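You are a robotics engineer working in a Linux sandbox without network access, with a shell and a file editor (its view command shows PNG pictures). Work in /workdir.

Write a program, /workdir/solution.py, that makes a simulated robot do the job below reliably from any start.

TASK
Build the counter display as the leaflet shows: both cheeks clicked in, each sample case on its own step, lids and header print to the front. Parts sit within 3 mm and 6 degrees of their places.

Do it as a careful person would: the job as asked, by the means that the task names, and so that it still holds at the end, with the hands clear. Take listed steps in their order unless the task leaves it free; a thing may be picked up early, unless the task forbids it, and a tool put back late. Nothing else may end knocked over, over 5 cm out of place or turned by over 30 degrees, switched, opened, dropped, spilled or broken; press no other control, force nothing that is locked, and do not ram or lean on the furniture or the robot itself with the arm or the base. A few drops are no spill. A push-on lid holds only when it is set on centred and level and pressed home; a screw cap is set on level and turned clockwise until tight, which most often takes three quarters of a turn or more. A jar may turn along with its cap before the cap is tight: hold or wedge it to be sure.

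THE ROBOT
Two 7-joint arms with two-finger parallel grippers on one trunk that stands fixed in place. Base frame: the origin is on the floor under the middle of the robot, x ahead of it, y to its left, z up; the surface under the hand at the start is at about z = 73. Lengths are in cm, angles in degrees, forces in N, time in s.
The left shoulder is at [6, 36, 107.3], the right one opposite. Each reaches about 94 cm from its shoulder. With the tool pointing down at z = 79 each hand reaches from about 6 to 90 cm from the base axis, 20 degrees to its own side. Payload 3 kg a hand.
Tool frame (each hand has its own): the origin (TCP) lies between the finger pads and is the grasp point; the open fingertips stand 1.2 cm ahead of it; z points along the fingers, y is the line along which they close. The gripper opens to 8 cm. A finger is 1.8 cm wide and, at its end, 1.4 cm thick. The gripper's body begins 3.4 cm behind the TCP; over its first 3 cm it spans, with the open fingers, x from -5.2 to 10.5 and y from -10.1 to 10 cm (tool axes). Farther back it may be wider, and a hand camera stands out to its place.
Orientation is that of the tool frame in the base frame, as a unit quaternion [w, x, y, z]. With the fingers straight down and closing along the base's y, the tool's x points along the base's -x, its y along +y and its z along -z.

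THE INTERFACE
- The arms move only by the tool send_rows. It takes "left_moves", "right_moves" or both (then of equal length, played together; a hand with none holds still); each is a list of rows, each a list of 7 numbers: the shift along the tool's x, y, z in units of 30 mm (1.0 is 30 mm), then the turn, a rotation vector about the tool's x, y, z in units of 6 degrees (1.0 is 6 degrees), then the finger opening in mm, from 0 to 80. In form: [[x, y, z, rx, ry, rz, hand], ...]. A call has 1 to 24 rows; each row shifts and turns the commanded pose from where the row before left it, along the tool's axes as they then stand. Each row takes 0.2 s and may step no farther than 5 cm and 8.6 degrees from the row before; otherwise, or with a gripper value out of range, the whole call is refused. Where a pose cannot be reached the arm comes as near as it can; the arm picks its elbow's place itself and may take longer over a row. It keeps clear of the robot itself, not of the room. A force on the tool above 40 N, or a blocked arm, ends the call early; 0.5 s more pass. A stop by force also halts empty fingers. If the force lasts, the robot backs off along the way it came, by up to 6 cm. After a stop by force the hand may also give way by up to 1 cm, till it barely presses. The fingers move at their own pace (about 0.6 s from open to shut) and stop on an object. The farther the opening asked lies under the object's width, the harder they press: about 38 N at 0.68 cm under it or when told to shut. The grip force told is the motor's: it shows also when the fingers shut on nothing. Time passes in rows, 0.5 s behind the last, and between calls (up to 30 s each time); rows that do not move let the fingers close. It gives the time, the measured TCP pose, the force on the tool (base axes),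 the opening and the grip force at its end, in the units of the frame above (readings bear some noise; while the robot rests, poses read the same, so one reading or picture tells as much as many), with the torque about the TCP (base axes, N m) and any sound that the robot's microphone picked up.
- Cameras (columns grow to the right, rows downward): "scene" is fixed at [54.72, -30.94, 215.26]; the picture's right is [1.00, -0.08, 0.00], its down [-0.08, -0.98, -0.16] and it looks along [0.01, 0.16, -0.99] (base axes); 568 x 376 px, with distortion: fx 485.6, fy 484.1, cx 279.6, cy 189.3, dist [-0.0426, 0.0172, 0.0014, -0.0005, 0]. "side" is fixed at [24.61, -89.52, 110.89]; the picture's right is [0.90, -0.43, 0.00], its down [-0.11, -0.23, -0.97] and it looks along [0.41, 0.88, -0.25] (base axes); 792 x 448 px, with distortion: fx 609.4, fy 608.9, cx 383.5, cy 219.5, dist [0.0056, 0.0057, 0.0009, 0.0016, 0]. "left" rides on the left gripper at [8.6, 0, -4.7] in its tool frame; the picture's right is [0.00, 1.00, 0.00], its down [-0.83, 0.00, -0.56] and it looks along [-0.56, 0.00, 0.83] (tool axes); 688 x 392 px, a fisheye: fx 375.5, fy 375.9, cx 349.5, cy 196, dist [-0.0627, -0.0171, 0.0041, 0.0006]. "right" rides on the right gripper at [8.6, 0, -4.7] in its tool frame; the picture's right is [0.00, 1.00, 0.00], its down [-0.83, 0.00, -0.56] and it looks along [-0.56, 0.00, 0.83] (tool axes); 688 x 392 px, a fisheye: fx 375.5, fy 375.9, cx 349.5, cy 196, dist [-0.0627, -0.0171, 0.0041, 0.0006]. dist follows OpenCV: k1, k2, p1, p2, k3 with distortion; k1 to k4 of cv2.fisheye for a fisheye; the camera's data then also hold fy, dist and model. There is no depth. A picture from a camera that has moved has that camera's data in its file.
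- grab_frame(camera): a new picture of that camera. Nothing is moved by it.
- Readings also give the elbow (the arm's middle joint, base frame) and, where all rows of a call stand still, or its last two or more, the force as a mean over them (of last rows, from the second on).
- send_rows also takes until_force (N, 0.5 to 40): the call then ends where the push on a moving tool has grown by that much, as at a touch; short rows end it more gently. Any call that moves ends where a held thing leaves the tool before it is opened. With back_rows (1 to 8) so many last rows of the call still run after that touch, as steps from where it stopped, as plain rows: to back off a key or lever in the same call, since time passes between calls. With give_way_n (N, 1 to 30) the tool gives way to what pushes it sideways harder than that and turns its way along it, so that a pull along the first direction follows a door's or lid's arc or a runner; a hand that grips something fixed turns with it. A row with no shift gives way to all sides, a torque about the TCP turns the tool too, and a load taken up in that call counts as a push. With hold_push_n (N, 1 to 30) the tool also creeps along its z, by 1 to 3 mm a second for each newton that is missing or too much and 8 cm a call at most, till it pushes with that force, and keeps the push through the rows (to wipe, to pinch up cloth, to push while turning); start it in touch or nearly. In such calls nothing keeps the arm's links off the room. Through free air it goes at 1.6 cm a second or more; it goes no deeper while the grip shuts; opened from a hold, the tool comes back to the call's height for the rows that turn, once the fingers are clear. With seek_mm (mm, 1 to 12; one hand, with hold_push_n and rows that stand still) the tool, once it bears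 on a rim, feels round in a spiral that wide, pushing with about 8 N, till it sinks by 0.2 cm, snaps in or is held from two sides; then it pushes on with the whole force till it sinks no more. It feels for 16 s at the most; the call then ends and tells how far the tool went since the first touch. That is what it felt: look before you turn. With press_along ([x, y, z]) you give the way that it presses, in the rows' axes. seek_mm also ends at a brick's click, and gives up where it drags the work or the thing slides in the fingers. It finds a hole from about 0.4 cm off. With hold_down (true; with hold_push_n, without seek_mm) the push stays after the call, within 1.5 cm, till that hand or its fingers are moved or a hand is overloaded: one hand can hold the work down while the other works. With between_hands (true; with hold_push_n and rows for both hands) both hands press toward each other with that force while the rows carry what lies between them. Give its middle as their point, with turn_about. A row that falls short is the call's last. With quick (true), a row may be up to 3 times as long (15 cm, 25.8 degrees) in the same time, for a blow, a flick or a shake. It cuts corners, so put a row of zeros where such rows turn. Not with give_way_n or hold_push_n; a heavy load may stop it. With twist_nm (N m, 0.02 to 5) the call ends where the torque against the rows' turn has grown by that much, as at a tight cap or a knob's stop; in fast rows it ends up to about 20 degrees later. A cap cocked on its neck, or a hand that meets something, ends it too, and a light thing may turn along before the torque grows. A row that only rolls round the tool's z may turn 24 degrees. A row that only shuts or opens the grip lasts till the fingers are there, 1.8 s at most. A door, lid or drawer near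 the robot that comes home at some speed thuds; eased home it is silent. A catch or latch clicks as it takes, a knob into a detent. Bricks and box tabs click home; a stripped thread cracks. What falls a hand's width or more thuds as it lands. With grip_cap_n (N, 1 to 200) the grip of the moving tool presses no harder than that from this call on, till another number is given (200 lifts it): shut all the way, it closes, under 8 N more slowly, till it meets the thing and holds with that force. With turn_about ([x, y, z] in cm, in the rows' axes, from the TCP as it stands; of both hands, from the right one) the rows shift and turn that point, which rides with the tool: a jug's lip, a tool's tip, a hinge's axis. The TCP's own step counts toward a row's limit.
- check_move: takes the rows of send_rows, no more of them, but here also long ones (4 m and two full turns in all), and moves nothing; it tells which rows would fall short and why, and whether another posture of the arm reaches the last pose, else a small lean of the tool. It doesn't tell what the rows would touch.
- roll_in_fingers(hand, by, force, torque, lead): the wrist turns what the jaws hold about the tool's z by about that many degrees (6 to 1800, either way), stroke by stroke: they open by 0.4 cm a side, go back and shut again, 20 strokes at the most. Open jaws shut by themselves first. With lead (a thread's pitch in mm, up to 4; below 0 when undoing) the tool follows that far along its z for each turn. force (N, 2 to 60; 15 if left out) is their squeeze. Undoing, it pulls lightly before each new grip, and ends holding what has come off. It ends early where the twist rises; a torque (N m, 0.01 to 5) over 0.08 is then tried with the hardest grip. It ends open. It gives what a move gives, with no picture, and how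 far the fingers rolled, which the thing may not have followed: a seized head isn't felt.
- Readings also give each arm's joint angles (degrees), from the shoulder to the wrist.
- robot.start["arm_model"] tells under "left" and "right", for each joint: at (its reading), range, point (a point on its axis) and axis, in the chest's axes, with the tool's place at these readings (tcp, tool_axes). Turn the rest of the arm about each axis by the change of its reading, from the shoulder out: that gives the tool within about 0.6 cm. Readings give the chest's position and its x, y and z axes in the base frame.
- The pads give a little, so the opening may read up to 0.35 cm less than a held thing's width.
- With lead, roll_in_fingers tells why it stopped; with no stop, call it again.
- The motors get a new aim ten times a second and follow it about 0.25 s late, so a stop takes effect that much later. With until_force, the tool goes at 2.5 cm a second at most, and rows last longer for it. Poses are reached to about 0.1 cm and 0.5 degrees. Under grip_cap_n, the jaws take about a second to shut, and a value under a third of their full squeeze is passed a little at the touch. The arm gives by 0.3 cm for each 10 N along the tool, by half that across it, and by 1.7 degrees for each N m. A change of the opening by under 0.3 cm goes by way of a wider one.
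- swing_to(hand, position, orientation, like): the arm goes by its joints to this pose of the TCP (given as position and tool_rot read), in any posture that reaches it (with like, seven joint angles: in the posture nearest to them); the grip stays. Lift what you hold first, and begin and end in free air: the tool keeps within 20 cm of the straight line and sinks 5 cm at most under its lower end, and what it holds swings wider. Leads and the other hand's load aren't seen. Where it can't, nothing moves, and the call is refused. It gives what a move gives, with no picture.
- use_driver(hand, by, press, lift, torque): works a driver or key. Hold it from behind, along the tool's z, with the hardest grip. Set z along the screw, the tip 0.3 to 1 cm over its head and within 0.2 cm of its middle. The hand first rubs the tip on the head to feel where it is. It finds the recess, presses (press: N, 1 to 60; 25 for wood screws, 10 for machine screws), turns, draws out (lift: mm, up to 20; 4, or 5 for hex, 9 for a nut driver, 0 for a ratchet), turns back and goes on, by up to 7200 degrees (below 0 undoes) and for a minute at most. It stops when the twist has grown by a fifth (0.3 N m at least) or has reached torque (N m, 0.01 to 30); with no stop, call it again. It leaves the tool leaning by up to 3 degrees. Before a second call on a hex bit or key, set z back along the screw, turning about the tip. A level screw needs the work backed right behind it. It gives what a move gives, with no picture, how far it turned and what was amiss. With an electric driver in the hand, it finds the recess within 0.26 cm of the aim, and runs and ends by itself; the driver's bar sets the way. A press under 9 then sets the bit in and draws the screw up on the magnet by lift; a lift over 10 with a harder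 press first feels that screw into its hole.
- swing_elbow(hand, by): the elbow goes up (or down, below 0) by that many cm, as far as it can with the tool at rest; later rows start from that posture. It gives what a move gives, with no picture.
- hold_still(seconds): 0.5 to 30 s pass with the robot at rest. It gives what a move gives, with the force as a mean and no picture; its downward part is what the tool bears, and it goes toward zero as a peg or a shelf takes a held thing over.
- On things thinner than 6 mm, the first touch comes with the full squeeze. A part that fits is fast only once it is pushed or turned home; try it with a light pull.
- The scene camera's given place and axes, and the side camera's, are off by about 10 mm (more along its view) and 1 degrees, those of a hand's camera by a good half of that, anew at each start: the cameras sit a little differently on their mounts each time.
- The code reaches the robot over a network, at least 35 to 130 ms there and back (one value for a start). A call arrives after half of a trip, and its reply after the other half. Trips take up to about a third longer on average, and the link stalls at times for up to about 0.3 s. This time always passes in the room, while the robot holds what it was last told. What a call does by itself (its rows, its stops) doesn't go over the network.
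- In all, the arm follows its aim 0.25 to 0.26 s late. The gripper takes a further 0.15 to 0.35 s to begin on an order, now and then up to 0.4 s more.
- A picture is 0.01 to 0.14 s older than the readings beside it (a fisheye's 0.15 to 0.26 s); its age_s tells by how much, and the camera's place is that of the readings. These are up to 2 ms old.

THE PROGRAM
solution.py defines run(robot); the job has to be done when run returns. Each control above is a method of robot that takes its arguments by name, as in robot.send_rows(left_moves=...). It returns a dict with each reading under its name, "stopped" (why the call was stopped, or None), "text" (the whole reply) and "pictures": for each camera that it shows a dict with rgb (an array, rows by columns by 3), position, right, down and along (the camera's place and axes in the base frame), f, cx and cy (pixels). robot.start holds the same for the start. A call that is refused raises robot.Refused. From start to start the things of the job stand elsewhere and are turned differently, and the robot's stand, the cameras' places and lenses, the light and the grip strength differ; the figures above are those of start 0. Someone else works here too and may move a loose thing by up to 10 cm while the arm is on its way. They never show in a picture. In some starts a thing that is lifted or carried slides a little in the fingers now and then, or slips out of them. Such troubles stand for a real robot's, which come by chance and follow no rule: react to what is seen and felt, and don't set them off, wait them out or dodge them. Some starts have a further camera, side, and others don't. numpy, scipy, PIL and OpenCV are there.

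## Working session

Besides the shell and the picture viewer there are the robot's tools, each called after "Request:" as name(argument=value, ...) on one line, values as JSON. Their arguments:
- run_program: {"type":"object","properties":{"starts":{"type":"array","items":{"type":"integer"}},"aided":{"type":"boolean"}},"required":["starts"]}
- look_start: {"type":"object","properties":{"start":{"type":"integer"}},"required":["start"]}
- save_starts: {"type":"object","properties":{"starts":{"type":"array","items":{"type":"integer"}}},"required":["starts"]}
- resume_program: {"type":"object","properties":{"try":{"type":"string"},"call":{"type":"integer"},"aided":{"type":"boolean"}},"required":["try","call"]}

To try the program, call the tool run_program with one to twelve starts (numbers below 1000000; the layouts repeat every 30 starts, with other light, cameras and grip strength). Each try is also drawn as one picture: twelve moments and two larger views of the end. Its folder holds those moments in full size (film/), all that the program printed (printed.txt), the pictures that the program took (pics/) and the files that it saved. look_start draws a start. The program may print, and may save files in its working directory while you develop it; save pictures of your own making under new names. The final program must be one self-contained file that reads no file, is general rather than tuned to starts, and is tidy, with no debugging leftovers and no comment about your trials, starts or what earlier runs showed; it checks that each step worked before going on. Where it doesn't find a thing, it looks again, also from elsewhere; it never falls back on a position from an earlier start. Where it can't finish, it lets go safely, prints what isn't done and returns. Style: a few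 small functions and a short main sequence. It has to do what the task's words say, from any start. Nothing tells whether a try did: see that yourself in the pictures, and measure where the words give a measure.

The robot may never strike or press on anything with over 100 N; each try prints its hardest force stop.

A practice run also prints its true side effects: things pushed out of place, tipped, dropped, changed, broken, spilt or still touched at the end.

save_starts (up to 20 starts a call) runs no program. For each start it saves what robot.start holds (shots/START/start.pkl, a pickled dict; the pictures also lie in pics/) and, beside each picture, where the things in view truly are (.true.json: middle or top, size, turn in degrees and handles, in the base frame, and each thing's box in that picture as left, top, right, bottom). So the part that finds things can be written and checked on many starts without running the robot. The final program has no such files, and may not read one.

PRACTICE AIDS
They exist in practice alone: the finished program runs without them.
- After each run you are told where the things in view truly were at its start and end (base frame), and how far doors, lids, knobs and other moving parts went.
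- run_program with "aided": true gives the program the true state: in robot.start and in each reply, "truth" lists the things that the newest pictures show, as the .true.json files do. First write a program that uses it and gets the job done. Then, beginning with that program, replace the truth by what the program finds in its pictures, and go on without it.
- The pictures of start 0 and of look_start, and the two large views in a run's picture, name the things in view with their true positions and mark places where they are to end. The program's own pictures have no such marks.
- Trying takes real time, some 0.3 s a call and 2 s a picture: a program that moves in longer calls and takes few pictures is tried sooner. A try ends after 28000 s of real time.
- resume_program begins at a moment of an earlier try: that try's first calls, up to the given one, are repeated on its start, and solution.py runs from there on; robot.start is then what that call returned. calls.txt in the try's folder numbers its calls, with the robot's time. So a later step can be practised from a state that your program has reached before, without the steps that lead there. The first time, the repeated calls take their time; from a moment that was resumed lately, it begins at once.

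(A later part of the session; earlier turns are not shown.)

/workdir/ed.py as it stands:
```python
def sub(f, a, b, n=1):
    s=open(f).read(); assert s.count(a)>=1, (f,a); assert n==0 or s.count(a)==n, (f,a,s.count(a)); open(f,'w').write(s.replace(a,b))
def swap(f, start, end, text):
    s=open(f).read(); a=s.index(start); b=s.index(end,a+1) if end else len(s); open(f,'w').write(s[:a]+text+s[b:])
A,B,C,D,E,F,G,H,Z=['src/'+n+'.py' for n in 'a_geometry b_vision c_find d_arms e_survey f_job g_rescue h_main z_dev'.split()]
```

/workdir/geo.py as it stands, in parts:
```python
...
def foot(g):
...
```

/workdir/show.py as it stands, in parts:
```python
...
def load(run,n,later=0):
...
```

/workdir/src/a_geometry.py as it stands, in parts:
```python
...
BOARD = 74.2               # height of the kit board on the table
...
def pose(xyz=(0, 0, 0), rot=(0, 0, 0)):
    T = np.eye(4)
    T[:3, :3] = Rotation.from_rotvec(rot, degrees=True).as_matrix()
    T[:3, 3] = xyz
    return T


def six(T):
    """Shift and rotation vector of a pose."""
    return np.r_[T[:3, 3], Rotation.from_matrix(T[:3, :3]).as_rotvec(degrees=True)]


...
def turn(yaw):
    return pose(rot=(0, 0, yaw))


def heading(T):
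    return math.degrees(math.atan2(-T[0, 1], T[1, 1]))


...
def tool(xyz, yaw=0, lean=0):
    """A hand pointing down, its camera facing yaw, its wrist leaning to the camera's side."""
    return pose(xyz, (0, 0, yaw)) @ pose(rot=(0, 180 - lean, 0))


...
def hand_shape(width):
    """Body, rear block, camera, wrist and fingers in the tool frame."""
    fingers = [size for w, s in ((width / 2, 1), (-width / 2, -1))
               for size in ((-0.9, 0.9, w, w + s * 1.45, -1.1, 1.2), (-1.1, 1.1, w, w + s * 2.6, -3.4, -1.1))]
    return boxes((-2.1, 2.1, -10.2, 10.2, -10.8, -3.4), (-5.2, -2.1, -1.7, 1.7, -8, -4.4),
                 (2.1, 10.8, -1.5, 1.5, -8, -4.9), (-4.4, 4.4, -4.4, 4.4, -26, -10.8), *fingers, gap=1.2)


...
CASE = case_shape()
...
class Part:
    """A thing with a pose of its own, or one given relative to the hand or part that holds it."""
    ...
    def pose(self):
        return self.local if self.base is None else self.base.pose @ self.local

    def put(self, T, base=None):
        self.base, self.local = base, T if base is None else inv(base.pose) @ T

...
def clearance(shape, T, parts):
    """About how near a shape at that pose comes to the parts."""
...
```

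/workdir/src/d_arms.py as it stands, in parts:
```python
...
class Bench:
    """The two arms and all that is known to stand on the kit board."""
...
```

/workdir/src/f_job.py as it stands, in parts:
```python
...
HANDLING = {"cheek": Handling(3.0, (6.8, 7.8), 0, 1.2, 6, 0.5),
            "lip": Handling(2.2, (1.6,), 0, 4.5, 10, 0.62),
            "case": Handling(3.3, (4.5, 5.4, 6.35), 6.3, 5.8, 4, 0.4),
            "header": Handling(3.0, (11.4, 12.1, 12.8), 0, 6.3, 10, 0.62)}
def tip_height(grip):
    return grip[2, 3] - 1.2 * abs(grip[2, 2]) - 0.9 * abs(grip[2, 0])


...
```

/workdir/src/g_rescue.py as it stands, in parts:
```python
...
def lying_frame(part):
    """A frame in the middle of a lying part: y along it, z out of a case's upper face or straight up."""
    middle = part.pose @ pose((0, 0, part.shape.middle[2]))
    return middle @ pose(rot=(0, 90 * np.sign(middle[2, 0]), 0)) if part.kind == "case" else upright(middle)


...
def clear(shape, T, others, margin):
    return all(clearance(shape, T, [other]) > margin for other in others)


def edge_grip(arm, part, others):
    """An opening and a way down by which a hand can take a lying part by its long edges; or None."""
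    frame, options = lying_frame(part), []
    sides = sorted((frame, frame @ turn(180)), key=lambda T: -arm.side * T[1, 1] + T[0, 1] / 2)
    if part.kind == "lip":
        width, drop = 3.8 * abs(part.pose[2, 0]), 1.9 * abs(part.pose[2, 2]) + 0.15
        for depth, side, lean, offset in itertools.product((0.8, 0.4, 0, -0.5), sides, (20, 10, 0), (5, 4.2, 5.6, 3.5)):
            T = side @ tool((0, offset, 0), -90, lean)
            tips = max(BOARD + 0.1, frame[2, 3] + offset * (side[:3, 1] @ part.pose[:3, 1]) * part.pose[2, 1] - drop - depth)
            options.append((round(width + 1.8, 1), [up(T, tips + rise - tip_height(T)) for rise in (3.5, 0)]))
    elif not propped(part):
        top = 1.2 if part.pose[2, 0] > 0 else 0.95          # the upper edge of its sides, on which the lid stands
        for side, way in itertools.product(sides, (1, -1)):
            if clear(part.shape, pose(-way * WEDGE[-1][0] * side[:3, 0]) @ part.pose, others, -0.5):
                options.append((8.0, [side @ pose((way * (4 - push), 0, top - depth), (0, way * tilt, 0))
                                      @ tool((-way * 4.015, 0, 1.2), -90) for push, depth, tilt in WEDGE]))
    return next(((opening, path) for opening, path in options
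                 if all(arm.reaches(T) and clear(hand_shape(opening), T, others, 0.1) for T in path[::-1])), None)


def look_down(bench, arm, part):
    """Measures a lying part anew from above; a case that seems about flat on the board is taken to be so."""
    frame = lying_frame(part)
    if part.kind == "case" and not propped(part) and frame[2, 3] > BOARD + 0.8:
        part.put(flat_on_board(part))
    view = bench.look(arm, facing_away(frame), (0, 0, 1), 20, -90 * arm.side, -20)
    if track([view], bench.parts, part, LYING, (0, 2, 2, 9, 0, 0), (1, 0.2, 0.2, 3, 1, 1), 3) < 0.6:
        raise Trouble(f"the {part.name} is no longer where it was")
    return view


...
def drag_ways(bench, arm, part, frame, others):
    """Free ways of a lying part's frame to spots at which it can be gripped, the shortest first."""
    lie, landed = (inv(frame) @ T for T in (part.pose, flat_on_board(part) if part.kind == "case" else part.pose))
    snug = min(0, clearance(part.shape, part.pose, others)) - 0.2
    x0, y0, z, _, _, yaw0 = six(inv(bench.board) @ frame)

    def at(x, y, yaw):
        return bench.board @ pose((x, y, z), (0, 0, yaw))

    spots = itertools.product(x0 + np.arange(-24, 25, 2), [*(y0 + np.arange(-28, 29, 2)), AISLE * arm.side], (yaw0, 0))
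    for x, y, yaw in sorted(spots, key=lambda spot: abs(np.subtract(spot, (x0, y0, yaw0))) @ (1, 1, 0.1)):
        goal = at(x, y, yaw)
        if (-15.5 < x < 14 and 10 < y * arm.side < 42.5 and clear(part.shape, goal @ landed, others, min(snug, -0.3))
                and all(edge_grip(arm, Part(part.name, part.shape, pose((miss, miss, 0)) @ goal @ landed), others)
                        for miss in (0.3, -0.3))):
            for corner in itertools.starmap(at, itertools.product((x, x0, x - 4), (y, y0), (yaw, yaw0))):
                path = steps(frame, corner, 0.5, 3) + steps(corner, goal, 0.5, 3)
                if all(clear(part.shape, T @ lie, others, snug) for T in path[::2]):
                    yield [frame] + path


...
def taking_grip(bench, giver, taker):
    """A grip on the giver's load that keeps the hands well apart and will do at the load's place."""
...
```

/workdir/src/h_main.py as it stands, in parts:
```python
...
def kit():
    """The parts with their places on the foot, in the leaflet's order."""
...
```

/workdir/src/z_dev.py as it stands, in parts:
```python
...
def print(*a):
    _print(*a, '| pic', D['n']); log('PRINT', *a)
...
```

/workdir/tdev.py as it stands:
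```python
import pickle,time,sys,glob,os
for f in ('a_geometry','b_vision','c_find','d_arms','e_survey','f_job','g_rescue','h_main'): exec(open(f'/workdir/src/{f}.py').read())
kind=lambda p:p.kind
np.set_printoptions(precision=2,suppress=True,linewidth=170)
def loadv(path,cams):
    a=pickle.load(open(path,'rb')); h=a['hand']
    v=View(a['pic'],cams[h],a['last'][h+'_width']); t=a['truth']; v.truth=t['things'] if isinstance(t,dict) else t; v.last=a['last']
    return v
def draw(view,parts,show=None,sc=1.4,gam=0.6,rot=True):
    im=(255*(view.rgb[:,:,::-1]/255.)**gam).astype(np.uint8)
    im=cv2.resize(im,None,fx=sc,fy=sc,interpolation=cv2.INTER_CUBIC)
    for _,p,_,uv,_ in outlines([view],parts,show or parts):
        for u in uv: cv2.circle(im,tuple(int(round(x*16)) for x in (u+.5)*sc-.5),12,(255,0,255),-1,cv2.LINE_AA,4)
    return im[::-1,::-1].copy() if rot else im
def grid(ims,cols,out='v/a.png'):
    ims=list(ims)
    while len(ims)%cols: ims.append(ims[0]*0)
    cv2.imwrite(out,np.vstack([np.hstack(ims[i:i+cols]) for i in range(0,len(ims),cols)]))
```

```bash
cd /workdir && cat src/z_dev.py && cat t58.py && cat vd.py
```

```text
# ---------------------------------------------------------------- DEV ONLY
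import pickle, sys, traceback, time
np.set_printoptions(precision=2, suppress=True, linewidth=200)
D = dict(n=0, truth={}, bench=None, log=[])
kind = lambda p: p.kind
def log(*a):
    D['log'].append(' '.join(str(x) for x in a)); open('log.txt', 'a').write(D['log'][-1] + '\n')
def caller():
    return '/'.join(f.name for f in traceback.extract_stack() if f.name in ('survey_foot','survey_plates','locate','relocate','survey_cases','hand_over','fetch','drag','stand_up','read_face','pick','gauge','inspect','make_room','insert','look_again','clear_hands','enter','set_down'))
def state():
    b = D['bench']
    return [(p.name, p.pose, p.base.name if p.base is not None else None) for p in b.parts], {a.name: (a.pose, a.width, a.camera.local) for a in b.arms.values()}
def picture(self):
    self.read(self.robot.hold_still(seconds=0.5)); self.check_load()
    r = self.robot.grab_frame(camera=self.name)
    t = r.get('truth') or []
    t = t['things'] if isinstance(t, dict) else t
    D['last_truth'] = t
    D['n'] += 1
    pickle.dump(dict(pic=r['pictures'][self.name], hand=self.name, last={k: v for k, v in self.reply.items() if k not in ('pictures', 'truth')}, truth=t, state=state(), tag=caller()), open('p%03d.pkl' % D['n'], 'wb'))
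    log('pic', D['n'], self.name, caller(), 't', self.reply['t'])
    v = View(r['pictures'][self.name], self.camera, self.pose, self.width); v.truth = t; v.n = D['n']
    return v
Arm.picture = picture
_send = Arm.send
def send(self, poses, **o):
    try:
        return _send(self, poses, **o)
    finally:
        logsend(self, poses, o)
def logsend(self, poses, o):
    q = self.reply
    extra = [l for l in q['text'].split('\n') if not l.startswith(('left_', 'right_', 'chest', 't:', 'stops so far', 'left joints', 'right joints'))]
    log('   ', self.name[0], caller(), len(poses), o or '', self.pose[:3, 3], 'e', np.r_[self.pose[:3, 3] - poses[-1][:3, 3], six(self.pose @ inv(poses[-1]))[3:]], 'F', q[self.name + '_ft_force'], q[self.name + '_ft_torque'], 'w', self.width, 't', q['t'], [e[:150].replace('the force on the tool changed by as much as was asked','touch').split('; the commanded')[0] for e in extra] or '')
Arm.send = send
def true_error(part, views):
    key = {'case': part.name.split()[0] + ' sample', 'foot': 'foot', 'lip': 'lip'}.get(kind(part), part.name)
    c = apply(part.pose, (0, 0, {'case': 4, 'foot': 4.9, 'lip': 1.9, 'header': 7.6, 'cheek': 7.8}[kind(part)]))
    if kind(part) == 'cheek': c = c + part.pose[:3, 0] * (-0.2 if 'left' in part.name else 0.2)
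    ts = [t for v in views for t in getattr(v, 'truth', []) if key in t['name']]
    if not ts: return None
    t = min(ts, key=lambda t: norm(c - t['centre']))
    return np.r_[c - t['centre'], (heading(part.pose) - t['yaw']) % 90 if 0 else (heading(part.pose) - t['yaw'] + 45) % 90 - 45, t['tilt']]
_fit = fit
def fit(views, parts, free, reaches=(6, 4, 2.5, 2)):
    before = {p: p.local for p in free}
    _fit(views, parts, free, reaches)
    for p in free:
        if isinstance(p, Part):
            log('  fit', caller(), p.name, [getattr(v,'n',0) for v in views], 'moved', six(inv(before[p]) @ p.local), 'err', true_error(p, views), 'sup', np.array([support([v], parts, p) for v in views]))
_search = search
def search(views, parts, part, *a):
    before = part.local
    _search(views, parts, part, *a)
    log('  search', part.name, 'moved', six(inv(before) @ part.local))
_track = track
def track(views, parts, part, *a):
    before = part.local
    r = _track(views, parts, part, *a)
    log('TRACK', caller(), part.name, 'moved', six(inv(before) @ part.local), 'err', true_error(part, views), 'sup %.2f' % r)
    return r
_print = print
def print(*a):
    _print(*a, '| pic', D['n']); log('PRINT', *a)
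_choose = choose_grip
def choose_grip(bench, part, *a, **k):
    log('WANT', part.name, six(inv(bench.board) @ part.pose))
    t0 = time.process_time()
    arm, grip = _choose(bench, part, *a, **k)
    log('GRIP', part.name, arm.name, grip[:3, 3], 'tips %.2f' % tip_height(grip), 'lean', round(math.degrees(math.acos(min(1, -grip[2, 2])))), 'cpu %.1f' % (time.process_time() - t0))
    return arm, grip
_pc = print_contrast
def print_contrast(view, part, parts):
    r = _pc(view, part, parts); log('  contrast', part.name, r); return r
_cf = check_found
def check_found(views, parts, sought, *a):
    log('FOUND', [(p.name, round(support(views, parts, p), 2)) for p in sought]); _cf(views, parts, sought, *a)
_init = Bench.__init__
def init(self, robot):
    _init(self, robot); D['bench'] = self
Bench.__init__ = init
_re = Arm.raise_elbow
def raise_elbow(self):
    j, T = self.reply[self.name + '_joint angles'], self.pose
    _re(self)
    if self.reply[self.name + '_joint angles'] is not j: log('ELBOW', self.name, np.array(j), np.array(self.reply[self.name + '_joint angles']), six(inv(T) @ self.pose))
Arm.raise_elbow = raise_elbow
def verdict():
    r = D['bench'].arms[1].robot.grab_frame(camera='scene'); t = r.get('truth') or []
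    t = t['things'] if isinstance(t, dict) else t
    pickle.dump(t, open('end.pkl', 'wb'))
_run = run
def run(robot):
    try:
        _run(robot)
    except Exception as e:
        log(traceback.format_exc()); print('EXC', repr(e), caller(), D['n'])
    verdict()
    print('t', D['bench'].arms[1].reply['t'], 'pics', D['n'], 'cpu %.0f' % time.process_time())
# hand-over feasibility for lying parts
from show import *
class Rb: start=pickle.load(open('shots/0/start.pkl','rb'))
def test(fx,fy,idx,side,flip,yaw,slope):
    b=Bench(Rb); b.foot.local=pose((fx,fy,BOARD)); b.board=b.foot.pose
    k=kit(); order=k[0]+k[1]+k[2]; part=order[idx]
    for p in order[:idx]: p.put(b.foot.pose@p.place,b.foot); b.parts.append(p)
    T=b.board@pose((0,28*side,1.25 if side<0 else .15 if abs(slope)==90 else .9),(0,0,yaw))@pose(rot=(0,slope,0))@pose((0,0,-part.shape.size[2]/2))
    part.put(T@(part.flip(2) if flip else np.eye(4))); b.parts.append(part); g=b.arms[side]; t=b.arms[-side]
    e=edge_grip(g,part,obstacles(b,part))
    if not e: return 'nogrip'
    op,path=e; g.local=g.aim=path[-1]; g.shape=hand_shape(3.7 if part.kind=='lip' else 8); part.put(part.pose,g); g.load=part
    if part.kind=="lip" and (inv(part.local)[1,3]*g.side<0): part.local=part.local@part.flip(2)
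    way,goal=HANDLING[part.kind],b.foot.pose@part.place
    try: grip=taking_grip(b,g,t)
    except Trouble: return "none"
    M=meeting(g,t,grip)
    return f"c{clearance(hand_shape(way.gap+1),part.pose@grip,[g]):.1f} t{tip_height(grip):.1f} o{grip[1,3]:.1f} l{math.degrees(math.acos(min(1,-grip[2,2]))):.0f}"
for idxs,side,slopes in(((2,4,5,6),1,(90,-70)),):
    for slope in slopes:
      for flip in (0,1)[:1+(side<0)]:
        print(side,slope,flip,[test(fx,fy,idx,side,flip,0,slope) for idx in idxs for fx,fy in ((52.8,0),(72.8,-9.5),(67.8,5.5))])
# verdict from the truth at the end of aided runs
import pickle,glob,sys,os,numpy as np,re
for run in sorted(sum((glob.glob('runs/'+g) for g in sys.argv[1:]),[]),key=lambda r:[int(x) for x in re.findall(r'\d+',r)]):
    T={}
    ts=[t for f in sorted(glob.glob(run+'/p[0-9]*.pkl'))[-6:] for t in pickle.load(open(f,'rb'))['truth'] if 'lip' not in t['name']]
    end=pickle.load(open(run+'/end.pkl','rb')) if os.path.exists(run+'/end.pkl') else []
    for t in ts+end: T[t['name']]=t
    f=T['stepped display foot']; c0=np.array(f['centre'])-(0,0,4.9); yaw=np.radians((f['yaw']+45)%90-45)
    lips=np.array([t['centre'] for t in end if 'lip' in t['name'] and abs(t['centre'][1]-c0[1])<1.5]).reshape(-1,3)
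    if len(lips)>3:
        P=np.vstack([lips,f['centre']]); k=np.polyfit(P[:,0]-c0[0],P[:,1],1); yaw=np.clip(k[0],yaw-.009,yaw+.009); c0[1]=np.mean(P[:,1]-yaw*(P[:,0]-c0[0]))
    R=np.array([[np.cos(yaw),np.sin(yaw),0],[-np.sin(yaw),np.cos(yaw),0],[0,0,1]]); out=[]
    want={f'{c} sample case':(4*i-8,0,5.8+2*i) for i,c in enumerate('black red yellow green blue'.split())}
    want.update({'header card':(10,0,17.4),'left cheek':(0,6.8,8.4),'right cheek':(0,-6.8,8.4)})
    for k,w in want.items():
        if k not in T: out.append(k[:3]+'?'); continue
        e=R@(T[k]['centre']-c0)-w; dy=(T[k]['yaw']-f['yaw']+180)%360-180
        if 'case' in k or abs(e).max()>.25: out.append(f"{k[:3]} {e[0]:.2f},{e[1]:.2f}"+(f" z{e[2]:.1f}" if abs(e[2])>.15 else '')+(f" YAW{dy:.0f}" if abs(dy)>3 and 'cheek' not in k else '')+(f" TILT{T[k]['tilt']}" if T[k]['tilt']>2 else '')+('!!' if np.linalg.norm(e)>.28 else ''))
    print(os.path.basename(run),f"foot {f['centre'][:2]} {f['yaw']:.0f} lips {len(lips)} dz {np.abs((lips[:,2]-74.2-3.7+.1)%2-.1).max() if len(lips) else 0:.1f} |",'  '.join(out))
```

```bash
cd /workdir && cat show.py | head -60; grep -n "pic 97\|pic 98\|pic 99" runs/028_start127/log.txt | head; awk '/^pic 96 /,/^pic 99 /' runs/028_start127/log.txt | cut -c1-230 | tail -40
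```

```text
# show.py run cols scale n1 n2 ... : pictures with the outlines as the program believed them when taken
from tdev import *
def shape_of(n):
    k=n.split()[-1]
    return {'foot':FOOT,'lip':LIP,'case':CASE,'header':HEADER}.get(k) or cheek_shape(1 if 'left' in n else -1)
mnt=lambda T:MOUNT@T if norm(T[:3,3])<4 else T
def load(run,n,later=0):
    a=pickle.load(open(f'runs/{run}/p{n:03d}.pkl','rb')); ps,arms=a['state']
    cam=Camera(); cam.local=mnt(arms[a['hand']][2])
    v=View(a['pic'],cam,arms[a['hand']][0],a['last'][a['hand']+'_width']); v.truth=a['truth']; v.last=a['last']; v.tag=a['tag']; v.n=n
    A={h:Part(h,hand_shape(round(w,1)),T) for h,(T,w,c) in arms.items()}
    for h in A: A[h].camera=cam if h==a['hand'] else None
    P=[Part(nm,shape_of(nm),T) for nm,T,b in ps]
    for p,(nm,T,b) in zip(P,ps):
        if b: p.put(T,P[0] if b=='foot' else A[b])
    return v,P,A
if __name__=='__main__':
    ims=[]
    for n in sys.argv[4:]:
        run=sys.argv[1]
        if ':' in n: run,n=n.split(':')
        plain=n.endswith('p'); v,P,A=load(run,int(n.rstrip('p')))
        im=draw(v,[] if plain else P+[x for x in A.values() if x.camera is None],sc=float(sys.argv[3]))
        cv2.putText(im,f'{run} {n} {v.tag}',(5,15),0,.5,(0,255,255)); ims.append(im)
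    grid(ims,int(sys.argv[2]))
920:pic 97 right fetch t 940.9
945:pic 98 left look_again t 975.7
963:pic 99 right read_face t 1008.8
TRACK fetch yellow case moved [ 0.    0.01 -0.02 -0.04  0.01 -0.03] err [ 0.09 -0.03  0.05  0.31 90.  ] sup 0.85
  fit fetch yellow case [97] moved [-0.    0.01  0.07  0.02 -0.06 -0.07] err [ 0.02 -0.04  0.06  0.29 90.  ] sup [0.85]
  contrast yellow case 1.0241175700108067
  fit fetch yellow case [97] moved [-0.    0.   -0.08  0.2  -0.06  0.07] err [ 0.01 -0.04  0.06  0.12 90.  ] sup [0.86]
  contrast yellow case 1.4310402894029177
  fit fetch yellow case [97] moved [ 0.   -0.01 -0.13 -0.19  0.04  0.02] err [-0.03 -0.03  0.06  0.12 90.  ] sup [0.86]
    r fetch 3  [ 66.24 -51.53  81.43] e [ 0.01 -0.19  0.06  0.03 -0.22 -0.12] F [-0.1, 0.2, 0.5] [-0.01, 0.0, -0.04] w 8.02 t 943.2 
    r fetch 1  [ 66.23 -51.35  81.4 ] e [ 0.   -0.01  0.03  0.03 -0.22 -0.12] F [-0.9, 1.0, 0.4] [0.01, 0.03, 0.01] w 8.02 t 944.0 
    r fetch 1  [ 66.23 -51.39  81.03] e [ 0.   -0.05 -0.04 -0.23  0.03  0.19] F [-0.4, 0.2, -0.6] [-0.01, 0.04, 0.02] w 8.02 t 944.7 
    r fetch 1  [ 66.21 -51.35  80.63] e [-0.02 -0.01 -0.14 -0.23  0.03  0.19] F [-0.6, 0.3, -0.2] [0.02, -0.03, 0.01] w 8.02 t 945.5 
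    r fetch 25 {'until_force': 10} [ 66.32 -51.27  77.76] e [ 0.09  0.07 -0.01  0.27  0.19 -0.1 ] F [-0.6, -0.2, 0.2] [0.01, 0.0, 0.0] w 8.02 t 951.7 
    r fetch 18 {'until_force': 10} [ 68.17 -51.25  77.78] e [-0.17  0.08 -0.06 -0.3  -0.07 -0.13] F [-0.3, -0.3, -0.6] [0.01, -0.02, 0.03] w 8.02 t 955.9 
    r fetch 10 {'until_force': 10} [ 69.21 -51.35  77.42] e [-0.06 -0.02 -0.04  0.03 -0.22 -0.04] F [0.0, 0.1, 1.5] [0.0, 0.03, 0.01] w 8.02 t 958.4 
    r fetch 9 {'until_force': 10} [ 69.66 -51.38  76.66] e [-0.01 -0.05  0.2   0.03 -0.05 -0.04] F [-0.2, -0.6, 3.1] [0.02, 0.06, -0.03] w 8.02 t 960.8 
    r fetch 4  [ 69.66 -51.38  76.63] e [-0.01 -0.02  0.05  0.01 -0.02 -0.02] F [0.7, 0.1, 2.9] [0.01, 0.01, 0.01] w 7.99 t 962.6 
    r fetch 3  [ 69.78 -51.28  78.45] e [ 0.12  0.09 -0.16  0.   -0.01 -0.01] F [-0.3, 0.3, -1.0] [0.05, -0.02, 0.04] w 7.99 t 963.7 
WANT yellow case [  -7.02  -41.77    3.08 -127.2     0.   -127.26]
WANT yellow case [  -7.02  -41.77    3.08 -127.2     0.   -127.26]
WANT yellow case [  -7.02  -41.77    3.08 -127.2     0.   -127.26]
PRINT the other hand cannot take over the yellow case
    l look_again 15  [ 59.78 -12.8   99.2 ] e [ 0.02 -0.4  -0.24  0.22 -0.07  0.21] F [0.2, 0.5, 0.5] [0.0, 0.03, 0.01] w 8.0 t 974.7 
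pic 98 left look_again t 975.7
  fit look_again foot [98] moved [-0.03 -0.04 -0.   -0.    0.    0.09] err [-0.05 -0.07 -0.    0.44  0.  ] sup [0.95]
  search foot moved [ 0.  0.  0. -0.  0. -0.]
  fit look_again foot [98] moved [-0.03 -0.04 -0.   -0.    0.    0.1 ] err [-0.05 -0.07 -0.    0.44  0.  ] sup [0.95]
TRACK look_again foot moved [-0.03 -0.04 -0.   -0.    0.    0.09] err [-0.05 -0.07 -0.    0.44  0.  ] sup 0.95
WANT yellow case [  -7.02  -41.77    3.08 -127.2     0.   -127.26]
WANT yellow case [  -7.02  -41.77    3.08 -127.2     0.   -127.26]
WANT yellow case [  -7.02  -41.77    3.08 -127.2     0.   -127.26]
PRINT the other hand cannot take over the yellow case
PRINT GAVE UP the yellow case could not be put in
    l clear_hands 15  [ 45.34  42.05 110.14] e [ 0.34  0.05  0.14 -0.    0.34 -0.23] F [-0.4, 0.0, -0.2] [-0.03, -0.01, 0.01] w 8.0 t 987.7 
    r clear_hands 1  [ 69.76 -51.21  81.45] e [ 0.03  0.11 -0.06  0.   -0.17 -0.  ] F [0.3, -0.2, -0.4] [-0.03, 0.02, -0.05] w 7.99 t 988.6 
    r clear_hands 2  [ 69.68 -51.29  87.59] e [ 0.02  0.09 -0.04  0.24  0.24  0.08] F [0.4, -0.9, -2.0] [0.02, 0.04, -0.02] w 7.99 t 989.6 
    r clear_hands 40 {'until_force': 5} [ 69.69 -51.43  76.65] e [ 0.03 -0.05  1.02  0.08  0.08  0.08] F [0.4, 0.5, 0.8] [-0.04, -0.03, 0.01] w 7.99 t 998.5 ['stopped in row 15 (right hand): touch']
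    r clear_hands 4  [ 69.69 -51.44  76.65] e [-0.   -0.01  0.   -0.   -0.   -0.  ] F [0.6, 0.9, -0.1] [0.0, 0.0, -0.04] w 7.99 t 999.9 
    r clear_hands 3  [ 69.64 -51.3   82.05] e [-0.05  0.14 -0.1   0.   -0.    0.  ] F [-0.3, 0.2, -0.2] [-0.01, 0.03, 0.02] w 7.99 t 1001.0 
    r clear_hands 13  [ 45.11 -41.91 109.9 ] e [ 0.11  0.09 -0.1  -0.23 -0.11 -0.  ] F [0.4, 0.8, -1.2] [-0.08, 0.03, 0.03] w 7.99 t 1004.5 
    r read_face 9  [ 73.37 -43.27  89.74] e [ 0.14 -0.33  0.19  0.   -0.11 -0.08] F [-0.3, 0.1, -0.7] [-0.03, 0.0, 0.01] w 7.99 t 1007.8 
pic 99 right read_face t 1008.8
```

```bash
cd /workdir && cat tdev.py | head -30; cat > t65.py <<'EOF'
# hand-over feasibility for lying cases, by the giver's facing
from show import *
class Rb: start=pickle.load(open('shots/0/start.pkl','rb'))
def test(fx,fy,idx,flip,slope,face):
    side=-1
    b=Bench(Rb); b.foot.local=pose((fx,fy,BOARD)); b.board=b.foot.pose
    k=kit(); order=k[0]+k[1]+k[2]; part=order[idx]
    for p in order[:idx]: p.put(b.foot.pose@p.place,b.foot); b.parts.append(p)
    T=b.board@pose((0,28*side,1.25))@pose(rot=(0,slope,0))@pose((0,0,-4))
    part.put(T@(part.flip(2) if flip else np.eye(4))); b.parts.append(part); g=b.arms[side]; t=b.arms[-side]
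    H=b.board@pose((0,28*side,2.3))@tool((0,0,0),90*face)
    g.local=g.aim=H; g.shape=hand_shape(8); part.put(part.pose,g); g.load=part
    way=HANDLING['case']
    try: grip=taking_grip(b,g,t)
    except Trouble: return "none"
    return f"c{clearance(hand_shape(way.gap+1),part.pose@grip,[g]):.1f} t{tip_height(grip):.1f} o{grip[1,3]:.1f} l{math.degrees(math.acos(min(1,-grip[2,2]))):.0f} h{heading(grip):.0f}"
for slope in (90,-90):
  for flip in (0,1):
    for face in (1,-1):
        print(slope,flip,face,[test(fx,fy,idx,flip,slope,face) for idx in (7,9,11) for fx,fy in ((52.8,0),(72.8,-9.5))],flush=True)
EOF
OMP_NUM_THREADS=1 timeout 550 python t65.py
```

```text
import pickle,time,sys,glob,os
for f in ('a_geometry','b_vision','c_find','d_arms','e_survey','f_job','g_rescue','h_main'): exec(open(f'/workdir/src/{f}.py').read())
kind=lambda p:p.kind
np.set_printoptions(precision=2,suppress=True,linewidth=170)
def loadv(path,cams):
    a=pickle.load(open(path,'rb')); h=a['hand']
    v=View(a['pic'],cams[h],a['last'][h+'_width']); t=a['truth']; v.truth=t['things'] if isinstance(t,dict) else t; v.last=a['last']
    return v
def draw(view,parts,show=None,sc=1.4,gam=0.6,rot=True):
    im=(255*(view.rgb[:,:,::-1]/255.)**gam).astype(np.uint8)
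    im=cv2.resize(im,None,fx=sc,fy=sc,interpolation=cv2.INTER_CUBIC)
    for _,p,_,uv,_ in outlines([view],parts,show or parts):
        for u in uv: cv2.circle(im,tuple(int(round(x*16)) for x in (u+.5)*sc-.5),12,(255,0,255),-1,cv2.LINE_AA,4)
    return im[::-1,::-1].copy() if rot else im
def grid(ims,cols,out='v/a.png'):
    ims=list(ims)
    while len(ims)%cols: ims.append(ims[0]*0)
    cv2.imwrite(out,np.vstack([np.hstack(ims[i:i+cols]) for i in range(0,len(ims),cols)]))
90 0 1 ['c1.6 t6.3 o5.4 l10 h-90', 'c1.6 t6.3 o5.4 l10 h-90', 'c1.6 t6.3 o5.4 l10 h-90', 'c1.6 t6.3 o5.4 l10 h-90', 'c1.5 t5.4 o5.4 l15 h-90', 'c1.5 t5.4 o5.4 l40 h-90']
90 0 -1 ['c1.6 t6.3 o-5.4 l10 h90', 'c1.2 t6.3 o-5.4 l0 h90', 'c1.6 t6.3 o-5.4 l10 h90', 'none', 'c1.5 t5.4 o-5.4 l15 h90', 'none']
90 1 1 ['c1.6 t6.3 o-5.4 l10 h90', 'c1.2 t6.3 o-5.4 l0 h90', 'c1.6 t6.3 o-5.4 l10 h90', 'none', 'c1.5 t5.4 o-5.4 l15 h90', 'none']
90 1 -1 ['c1.6 t6.3 o5.4 l10 h-90', 'c1.6 t6.3 o5.4 l10 h-90', 'c1.6 t6.3 o5.4 l10 h-90', 'c1.6 t6.3 o5.4 l10 h-90', 'c1.5 t5.4 o5.4 l15 h-90', 'c1.5 t5.4 o5.4 l40 h-90']
-90 0 1 ['c1.6 t6.3 o5.4 l10 h-90', 'c1.6 t6.3 o5.4 l10 h-90', 'c1.6 t6.3 o5.4 l10 h-90', 'c1.6 t6.3 o5.4 l10 h-90', 'c1.5 t5.4 o5.4 l15 h-90', 'c1.5 t5.4 o5.4 l40 h-90']
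-90 0 -1 ['c1.6 t6.3 o-5.4 l10 h90', 'c1.2 t6.3 o-5.4 l0 h90', 'c1.6 t6.3 o-5.4 l10 h90', 'none', 'c1.5 t5.4 o-5.4 l15 h90', 'none']
-90 1 1 ['c1.6 t6.3 o-5.4 l10 h90', 'c1.2 t6.3 o-5.4 l0 h90', 'c1.6 t6.3 o-5.4 l10 h90', 'none', 'c1.5 t5.4 o-5.4 l15 h90', 'none']
-90 1 -1 ['c1.6 t6.3 o5.4 l10 h-90', 'c1.6 t6.3 o5.4 l10 h-90', 'c1.6 t6.3 o5.4 l10 h-90', 'c1.6 t6.3 o5.4 l10 h-90', 'c1.5 t5.4 o5.4 l15 h-90', 'c1.5 t5.4 o5.4 l40 h-90']
```

```bash
cd /workdir && cp -r src old/src029 && python - <<'EOF'
from ed import *
sub(G, "(1, 0.2, 0.2, 3, 1, 1), 3) < 0.6:", "(1, 0.2, 0.2, 3, 1, 1), 3) < 0.5:")
sub(G, """    frame, options = lying_frame(part), []
    sides = sorted((frame, frame @ turn(180)), key=lambda T: -arm.side * T[1, 1] + T[0, 1] / 2)
""", """    frame, options = lying_frame(part), []
    leftward = part.pose[:3, 1] if part.kind == "case" else (-arm.side / 2, 1, 0)
    sides = sorted((frame, frame @ turn(180)), key=lambda T: -arm.side * T[:3, 1] @ leftward)
""")
sub(G, """        if (-15.5 < x < 14 and 10 < y * arm.side < 42.5 and clear(part.shape, goal @ landed, others, min(snug, -0.3))
""", """        if (-15.5 < x < 14 and 10 < y * arm.side < 42.5 and clear(part.shape, goal @ landed, others, min(snug, -0.3))
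                and (part.kind == "lip" or clear(part.shape, goal @ landed, bench.rails, 0.45))
""")
EOF
cat t64.py; cat t61.py; ls /tmp/loc*.pkl | head -20
```

```text
# plans for located fallen parts (located poses cached)
from t62 import *
def get(i):
    b,views,part,err=setup(i); side=side_of(b,part); f=f'/tmp/loc{i}.pkl'
    if not os.path.exists(f):
        loose=[o for o in b.parts if o.place is not None and o.base is None and side_of(b,o)==side]
        keep=list(b.parts); locate(b,views,[o for o in loose if o is part or support(views,b.parts,o)<0.5],side)
        pickle.dump([p.pose for p in keep],open(f,'wb'))
        b.parts=keep
    for p,T in zip(b.parts,pickle.load(open(f,'rb'))): p.put(T)
    run=ev[i][0]; first=pickle.load(open(f'runs/{run}/p023.pkl','rb'))['state'][0]
    b.rails=rails(b.board,[Part(n,shape_of(n),T) for n,T,_ in first if n.split()[-1] in('cheek','lip','header')])
    return b,views,part,err
if __name__=='__main__':
  for i in map(int,sys.argv[1:]):
    b,views,part,err=get(i); arm=b.arms[side_of(b,part)]; t0=time.process_time()
    rel=lambda T:np.r_[(inv(b.board)@T)[:3,3],heading(inv(b.board)@T)]
    out=[i,part.name,rel(lying_frame(part))]
    g=edge_grip(arm,part,obstacles(b,part))
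    if not g:
        import tdev; tdev.draw_along=lambda bench,arm,path: out.append(f'drag {len(path)}')
        try: drag(b,arm,part); part.kind=='case' and part.put(flat_on_board(part)); out.append(rel(lying_frame(part))); g=edge_grip(arm,part,obstacles(b,part))
        except Trouble as t: out.append(t)
    if g: out+=['grip',g[0],rel(g[1][-1])]
    print(*out,f'cpu {time.process_time()-t0:.0f}',flush=True)
# list relocate sequences
import re,glob,pickle
ev=[]
for run in sorted(glob.glob('runs/0[2-9][0-9]_*')):
    L=open(run+'/log.txt').read().split('\n'); seq=[]; fresh=True; trouble=''
    for l in L:
        if l.startswith('PRINT') and 'slipped' in l: fresh=True; trouble=l
        if l.startswith('pic') and 'relocate' in l: seq.append(int(l.split()[1]))
        if l.startswith('FOUND') and seq:
            name=re.search(r"\('([^']+)'",l).group(1)
            if fresh and len(seq)>=5: ev.append((run[5:],seq[-5:],name))
            seq=[]; fresh=False
pickle.dump(ev,open('ev.pkl','wb'))
for i,e in enumerate(ev): print(i,e[0],e[1][0],e[2],end=' | ')
/tmp/loc15.pkl
/tmp/loc18.pkl
/tmp/loc20.pkl
/tmp/loc24.pkl
/tmp/loc26.pkl
/tmp/loc35.pkl
/tmp/loc37.pkl
/tmp/loc38.pkl
/tmp/loc40.pkl
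/tmp/loc41.pkl
/tmp/loc45.pkl
/tmp/loc48.pkl
/tmp/loc49.pkl
/tmp/loc50.pkl
/tmp/loc51.pkl
/tmp/loc52.pkl
/tmp/loc53.pkl
/tmp/loc54.pkl
/tmp/loc55.pkl
/tmp/loc56.pkl
```

```bash
cd /workdir && export OMP_NUM_THREADS=1; (timeout 400 python t64.py 15 18 20 24 26 35 37 38 40 41 > /tmp/o1 2>&1 &) ; timeout 400 python t64.py 45 48 49 50 51 52 53 54 55 56 > /tmp/o2 2>&1; sleep 5; cat /tmp/o1 /tmp/o2 | cut -c1-200
```

```text
15 blue case [-14.92 -28.43   4.     0.36] drag 22 [-14.92 -38.43   1.25   0.36] grip 8.0 [-12.21 -38.41   2.25  90.36] cpu 0
18 yellow case [ -9.21 -27.67   1.21   2.8 ] drag 22 [ -9.21 -37.67   1.25   2.8 ] grip 8.0 [ -6.5  -37.54   2.25  92.8 ] cpu 1
20 white lip [-2.25 18.12  1.45  0.2 ] grip 5.6 [ -2.26  22.32   1.94 -89.8 ] cpu 0
24 white lip [-2.65 22.93  1.1   0.01] grip 5.2 [-2.65 18.73  1.3  90.01] cpu 0
26 black case [  -7.52  -18.13    2.36 -131.54] drag 27 [-11.52 -15.     1.25 180.  ] grip 8.0 [-14.23 -15.     2.   -90.  ] cpu 0
35 white lip [ 1.98 31.05  1.45 -4.4 ] drag 7 [-0.02 31.05  1.45 -4.4 ] grip 5.6 [  0.36  36.03   1.86 -94.4 ] cpu 0
37 white lip [-3.1  32.61  1.37 11.46] grip 5.5 [ -4.1   37.51   1.54 -78.54] cpu 0
38 red case [  11.4   -15.55    2.41 -179.48] drag 62 [   7.4   -41.55    1.25 -179.48] grip 8.0 [  4.68 -41.57   2.25  90.52] cpu 1
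40 white lip [ 1.69 30.39  1.51 -1.3 ] grip 5.5 [  1.8   35.38   1.54 -91.3 ] cpu 0
41 white lip [-7.21 27.14  0.96 -0.04] drag 8 [-9.21 25.14  0.96 -0.04] grip 5.2 [-9.21 19.54  1.3  89.96] cpu 1
45 black case [  -5.14  -18.49    2.33 -153.24] drag 51 [ -3.14 -40.49   1.25 180.  ] grip 8.0 [ -0.42 -40.49   2.   -90.  ] cpu 3
48 black case [ -7.32 -18.05   2.18  68.18] the black case lies where the fingers cannot get at it cpu 5
49 red case [  11.31  -26.51    2.31 -179.79] drag 39 [   7.31  -40.51    1.25 -179.79] grip 8.0 [  4.6  -40.52   2.25  90.21] cpu 1
50 yellow case [-15.34 -30.51   1.18  26.76] the yellow case lies where the fingers cannot get at it cpu 27
51 green case [ -2.77 -16.86   2.31  -2.55] drag 15 [ -2.77 -22.86   1.25  -2.55] grip 8.0 [ -0.05 -22.98   2.    87.45] cpu 0
52 black case [  4.62 -15.23   2.37   2.23] the black case lies where the fingers cannot get at it cpu 10
53 red case [  8.99 -29.6    1.35  -3.94] drag 27 [  6.99 -41.6    1.25  -3.94] grip 8.0 [  4.29 -41.42   2.25  86.06] cpu 0
54 yellow case [  2.68 -15.26   2.03   3.6 ] drag 35 [-13.32 -15.26   1.25   3.6 ] grip 8.0 [-16.03 -15.43   2.25 -86.4 ] cpu 1
55 green case [ 10.5  -28.03   1.19   0.94] drag 11 [  6.5  -28.03   1.25   0.94] grip 8.0 [  3.78 -28.08   2.25  90.94] cpu 0
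56 blue case [-11.39 -15.92   1.25   2.39] grip 8.0 [-14.15 -16.02   2.13  92.43] cpu 0
```

```bash
cd /workdir && export OMP_NUM_THREADS=1; sed -i 's/bench.rails, 0.45))/bench.rails, -0.3))/' src/g_rescue.py; timeout 400 python t64.py 48 50 52 26 45 2>&1 | cut -c1-200; sed -i 's/bench.rails, -0.3))/bench.rails, 0.1))/' src/g_rescue.py; timeout 400 python t64.py 48 50 52 2>&1 | cut -c1-200; grep -n "blue" runs/028_start131/log.txt | grep -v "fit \|search" | tail -22 | cut -c1-170
```

```text
48 black case [ -7.32 -18.05   2.18  68.18] the black case lies where the fingers cannot get at it cpu 5
50 yellow case [-15.34 -30.51   1.18  26.76] the yellow case lies where the fingers cannot get at it cpu 28
52 black case [  4.62 -15.23   2.37   2.23] drag 34 [-11.38 -15.23   1.25   2.23] grip 8.0 [-14.09 -15.34   2.   -87.77] cpu 0
26 black case [  -7.52  -18.13    2.36 -131.54] drag 27 [-11.52 -15.     1.25 180.  ] grip 8.0 [-14.23 -15.     2.   -90.  ] cpu 0
45 black case [  -5.14  -18.49    2.33 -153.24] drag 22 [-11.14 -15.     1.25 180.  ] grip 8.0 [-13.85 -15.     2.   -90.  ] cpu 1
48 black case [ -7.32 -18.05   2.18  68.18] the black case lies where the fingers cannot get at it cpu 5
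50 yellow case [-15.34 -30.51   1.18  26.76] the yellow case lies where the fingers cannot get at it cpu 28
52 black case [  4.62 -15.23   2.37   2.23] drag 34 [-11.38 -15.23   1.25   2.23] grip 8.0 [-14.09 -15.34   2.   -87.77] cpu 0
1028:TRACK read_face blue case moved [ 0.06  0.05 -0.    0.   -0.14  0.19] err [ 0.    0.05 -0.   -0.61  0.  ] sup 0.87
1029:  contrast blue case 9.392221965609094
1030:WANT blue case [-14.49 -28.35  -0.     0.    -0.14   1.35]
1031:GRIP blue case right [0.  0.  5.7] tips 4.50 lean 0 cpu 0.2
1037:TRACK pick blue case moved [ 0.01  0.   -0.   -0.    0.    0.27] err [ 0.01  0.05 -0.   -0.34  0.  ] sup 0.81
1045:STAGED blue case [ -5.08 -15.09   7.77  -0.    -0.     1.9 ]
1050:PRINT the blue case slipped out of the right hand
1102:FOUND [('blue case', 0.93)]
1108:TRACK fetch blue case moved [ 0.    0.01 -0.04 -0.35  0.03 -0.  ] err [ 0.12  0.02 -0.23  0.13 90.  ] sup 0.86
1153:FOUND [('blue case', 0.9)]
1159:TRACK fetch blue case moved [-0.    0.08 -0.05  0.04 -0.   -0.  ] err [ 0.11  0.04 -0.26 -0.21 90.  ] sup 0.80
1161:  contrast blue case 13.335940526659794
1163:  contrast blue case 3.156316230993816
1165:PRINT the fingers find no room at the blue case
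1215:FOUND [('blue case', 0.89)]
1221:TRACK fetch blue case moved [ 0.    0.05 -0.08  0.28 -0.   -0.01] err [ 0.08 -0.   -0.27  0.09 90.  ] sup 0.82
1265:FOUND [('blue case', 0.93)]
1271:TRACK fetch blue case moved [-0.    0.09 -0.05  0.05  0.    0.  ] err [ 0.15  0.04 -0.24 -0.42 90.  ] sup 0.84
1273:  contrast blue case 14.03949435479763
1275:  contrast blue case 2.680199127011573
1277:PRINT the fingers find no room at the blue case
1278:PRINT GAVE UP the blue case could not be put in
```

```bash
cd /workdir && sed -n 1104,1165p runs/028_start131/log.txt | grep -v "  fit \|  search" | sed -E 's/ e \[[^]]*\]//' | cut -c1-190; python - <<'EOF'
from show import *
import glob
for n in range(150,200):
    try: a=pickle.load(open(f'runs/028_start131/p{n:03d}.pkl','rb'))
    except Exception: continue
EOF
ls runs/028_start131/p*.pkl | tail -1
```

```text
pic 120 right fetch t 1173.6
TRACK fetch blue case moved [ 0.    0.01 -0.04 -0.35  0.03 -0.  ] err [ 0.12  0.02 -0.23  0.13 90.  ] sup 0.86
    r fetch/drag 15  [ 63.96 -17.27  85.98] F [-0.1, 0.6, -0.1] [-0.02, -0.03, -0.03] w 4.0 t 1178.0 
    r fetch/drag 2  [ 64.02 -17.18  81.51] F [0.5, 0.8, -0.1] [0.01, -0.01, -0.01] w 4.0 t 1179.0 
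    r fetch/drag 10 {'until_force': 3} [ 63.96 -17.16  79.02] F [-1.4, 0.5, 0.1] [-0.01, 0.01, 0.0] w 4.0 t 1181.7 ['stopped in row 10 (right hand): touch']
    r fetch/drag 14 {'hold_push_n': 6} [ 64.05 -23.1   78.61] F [-0.4, 0.5, 5.8] [0.23, 0.05, -0.01] w 4.0 t 1185.1 
    r fetch/drag 1  [ 63.95 -23.19  81.31] F [-0.8, 0.0, -1.5] [0.01, -0.02, -0.02] w 4.0 t 1185.9 
    r fetch/relocate 6  [ 54.28 -28.25  99.41] F [-0.7, -0.6, -1.2] [0.02, 0.04, 0.0] w 7.98 t 1187.7 
pic 121 right fetch/relocate t 1188.8
    r fetch/relocate 13  [ 50.66 -27.61  97.04] F [-1.1, -0.3, 1.1] [0.01, -0.02, -0.01] w 7.98 t 1192.0 
pic 122 right fetch/relocate t 1193.1
    r fetch/relocate 5  [ 66.93 -27.69  96.98] F [-0.5, -0.2, 0.9] [0.03, -0.03, -0.03] w 7.98 t 1194.8 
pic 123 right fetch/relocate t 1195.8
    r fetch/relocate 14  [ 54.06 -15.48  99.31] F [0.7, 1.0, 0.0] [-0.01, -0.03, 0.02] w 7.98 t 1199.3 
pic 124 right fetch/relocate t 1200.4
    r fetch/relocate 15  [ 60.83 -25.07  96.58] F [0.1, 0.3, 0.2] [-0.02, -0.03, -0.01] w 7.98 t 1204.1 
pic 125 right fetch/relocate t 1205.1
FOUND [('blue case', 0.9)]
    r fetch 5  [ 64.03 -19.75  88.77] F [0.3, 0.1, -0.7] [-0.04, 0.0, -0.01] w 7.98 t 1237.5 
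pic 126 right fetch t 1238.6
TRACK fetch blue case moved [-0.    0.08 -0.05  0.04 -0.   -0.  ] err [ 0.11  0.04 -0.26 -0.21 90.  ] sup 0.80
  contrast blue case 13.335940526659794
  contrast blue case 3.156316230993816
PRINT the fingers find no room at the blue case
runs/028_start131/p140.pkl
```

```bash
cd /workdir && python - <<'EOF'
from show import *
for n in (120,126,132,138):
    a=pickle.load(open(f'runs/028_start131/p{n:03d}.pkl','rb'))
    t=[t for t in a['truth'] if 'blue' in t['name']]
    ps=a['state'][0]; F=ps[0][1]; T=[T for nm,T,b in ps if 'blue' in nm][0]
    p=Part('blue case',CASE,T)
    print(n,a['tag'],t and (t[0]['centre'],t[0]['yaw'],t[0]['tilt']), six(inv(F)@lying_frame(p)), F[:3,3])
EOF
python show.py 028_start131 2 1.0 120p 126p 132p 138p
```

```text
120 fetch ([63.8, -15.2, 76.5], -89.0, 90) [ 12.32 -29.4    2.07  10.65   0.66   4.95] [53.36 14.87 74.2 ]
126 fetch ([63.9, -21.2, 76.0], -88.0, 90) [ 12.77 -35.41   1.53   5.31   0.17   5.2 ] [53.36 14.87 74.2 ]
132 look_again/relocate ([63.9, -21.2, 76.0], -88.0, 90) [ -2.45 -42.94   3.99  -0.    -0.     5.13] [53.36 14.87 74.2 ]
138 fetch/relocate ([63.9, -21.1, 76.0], -88.0, 90) [ 12.79 -35.37   1.53   5.28   2.36   5.65] [53.36 14.87 74.2 ]
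```

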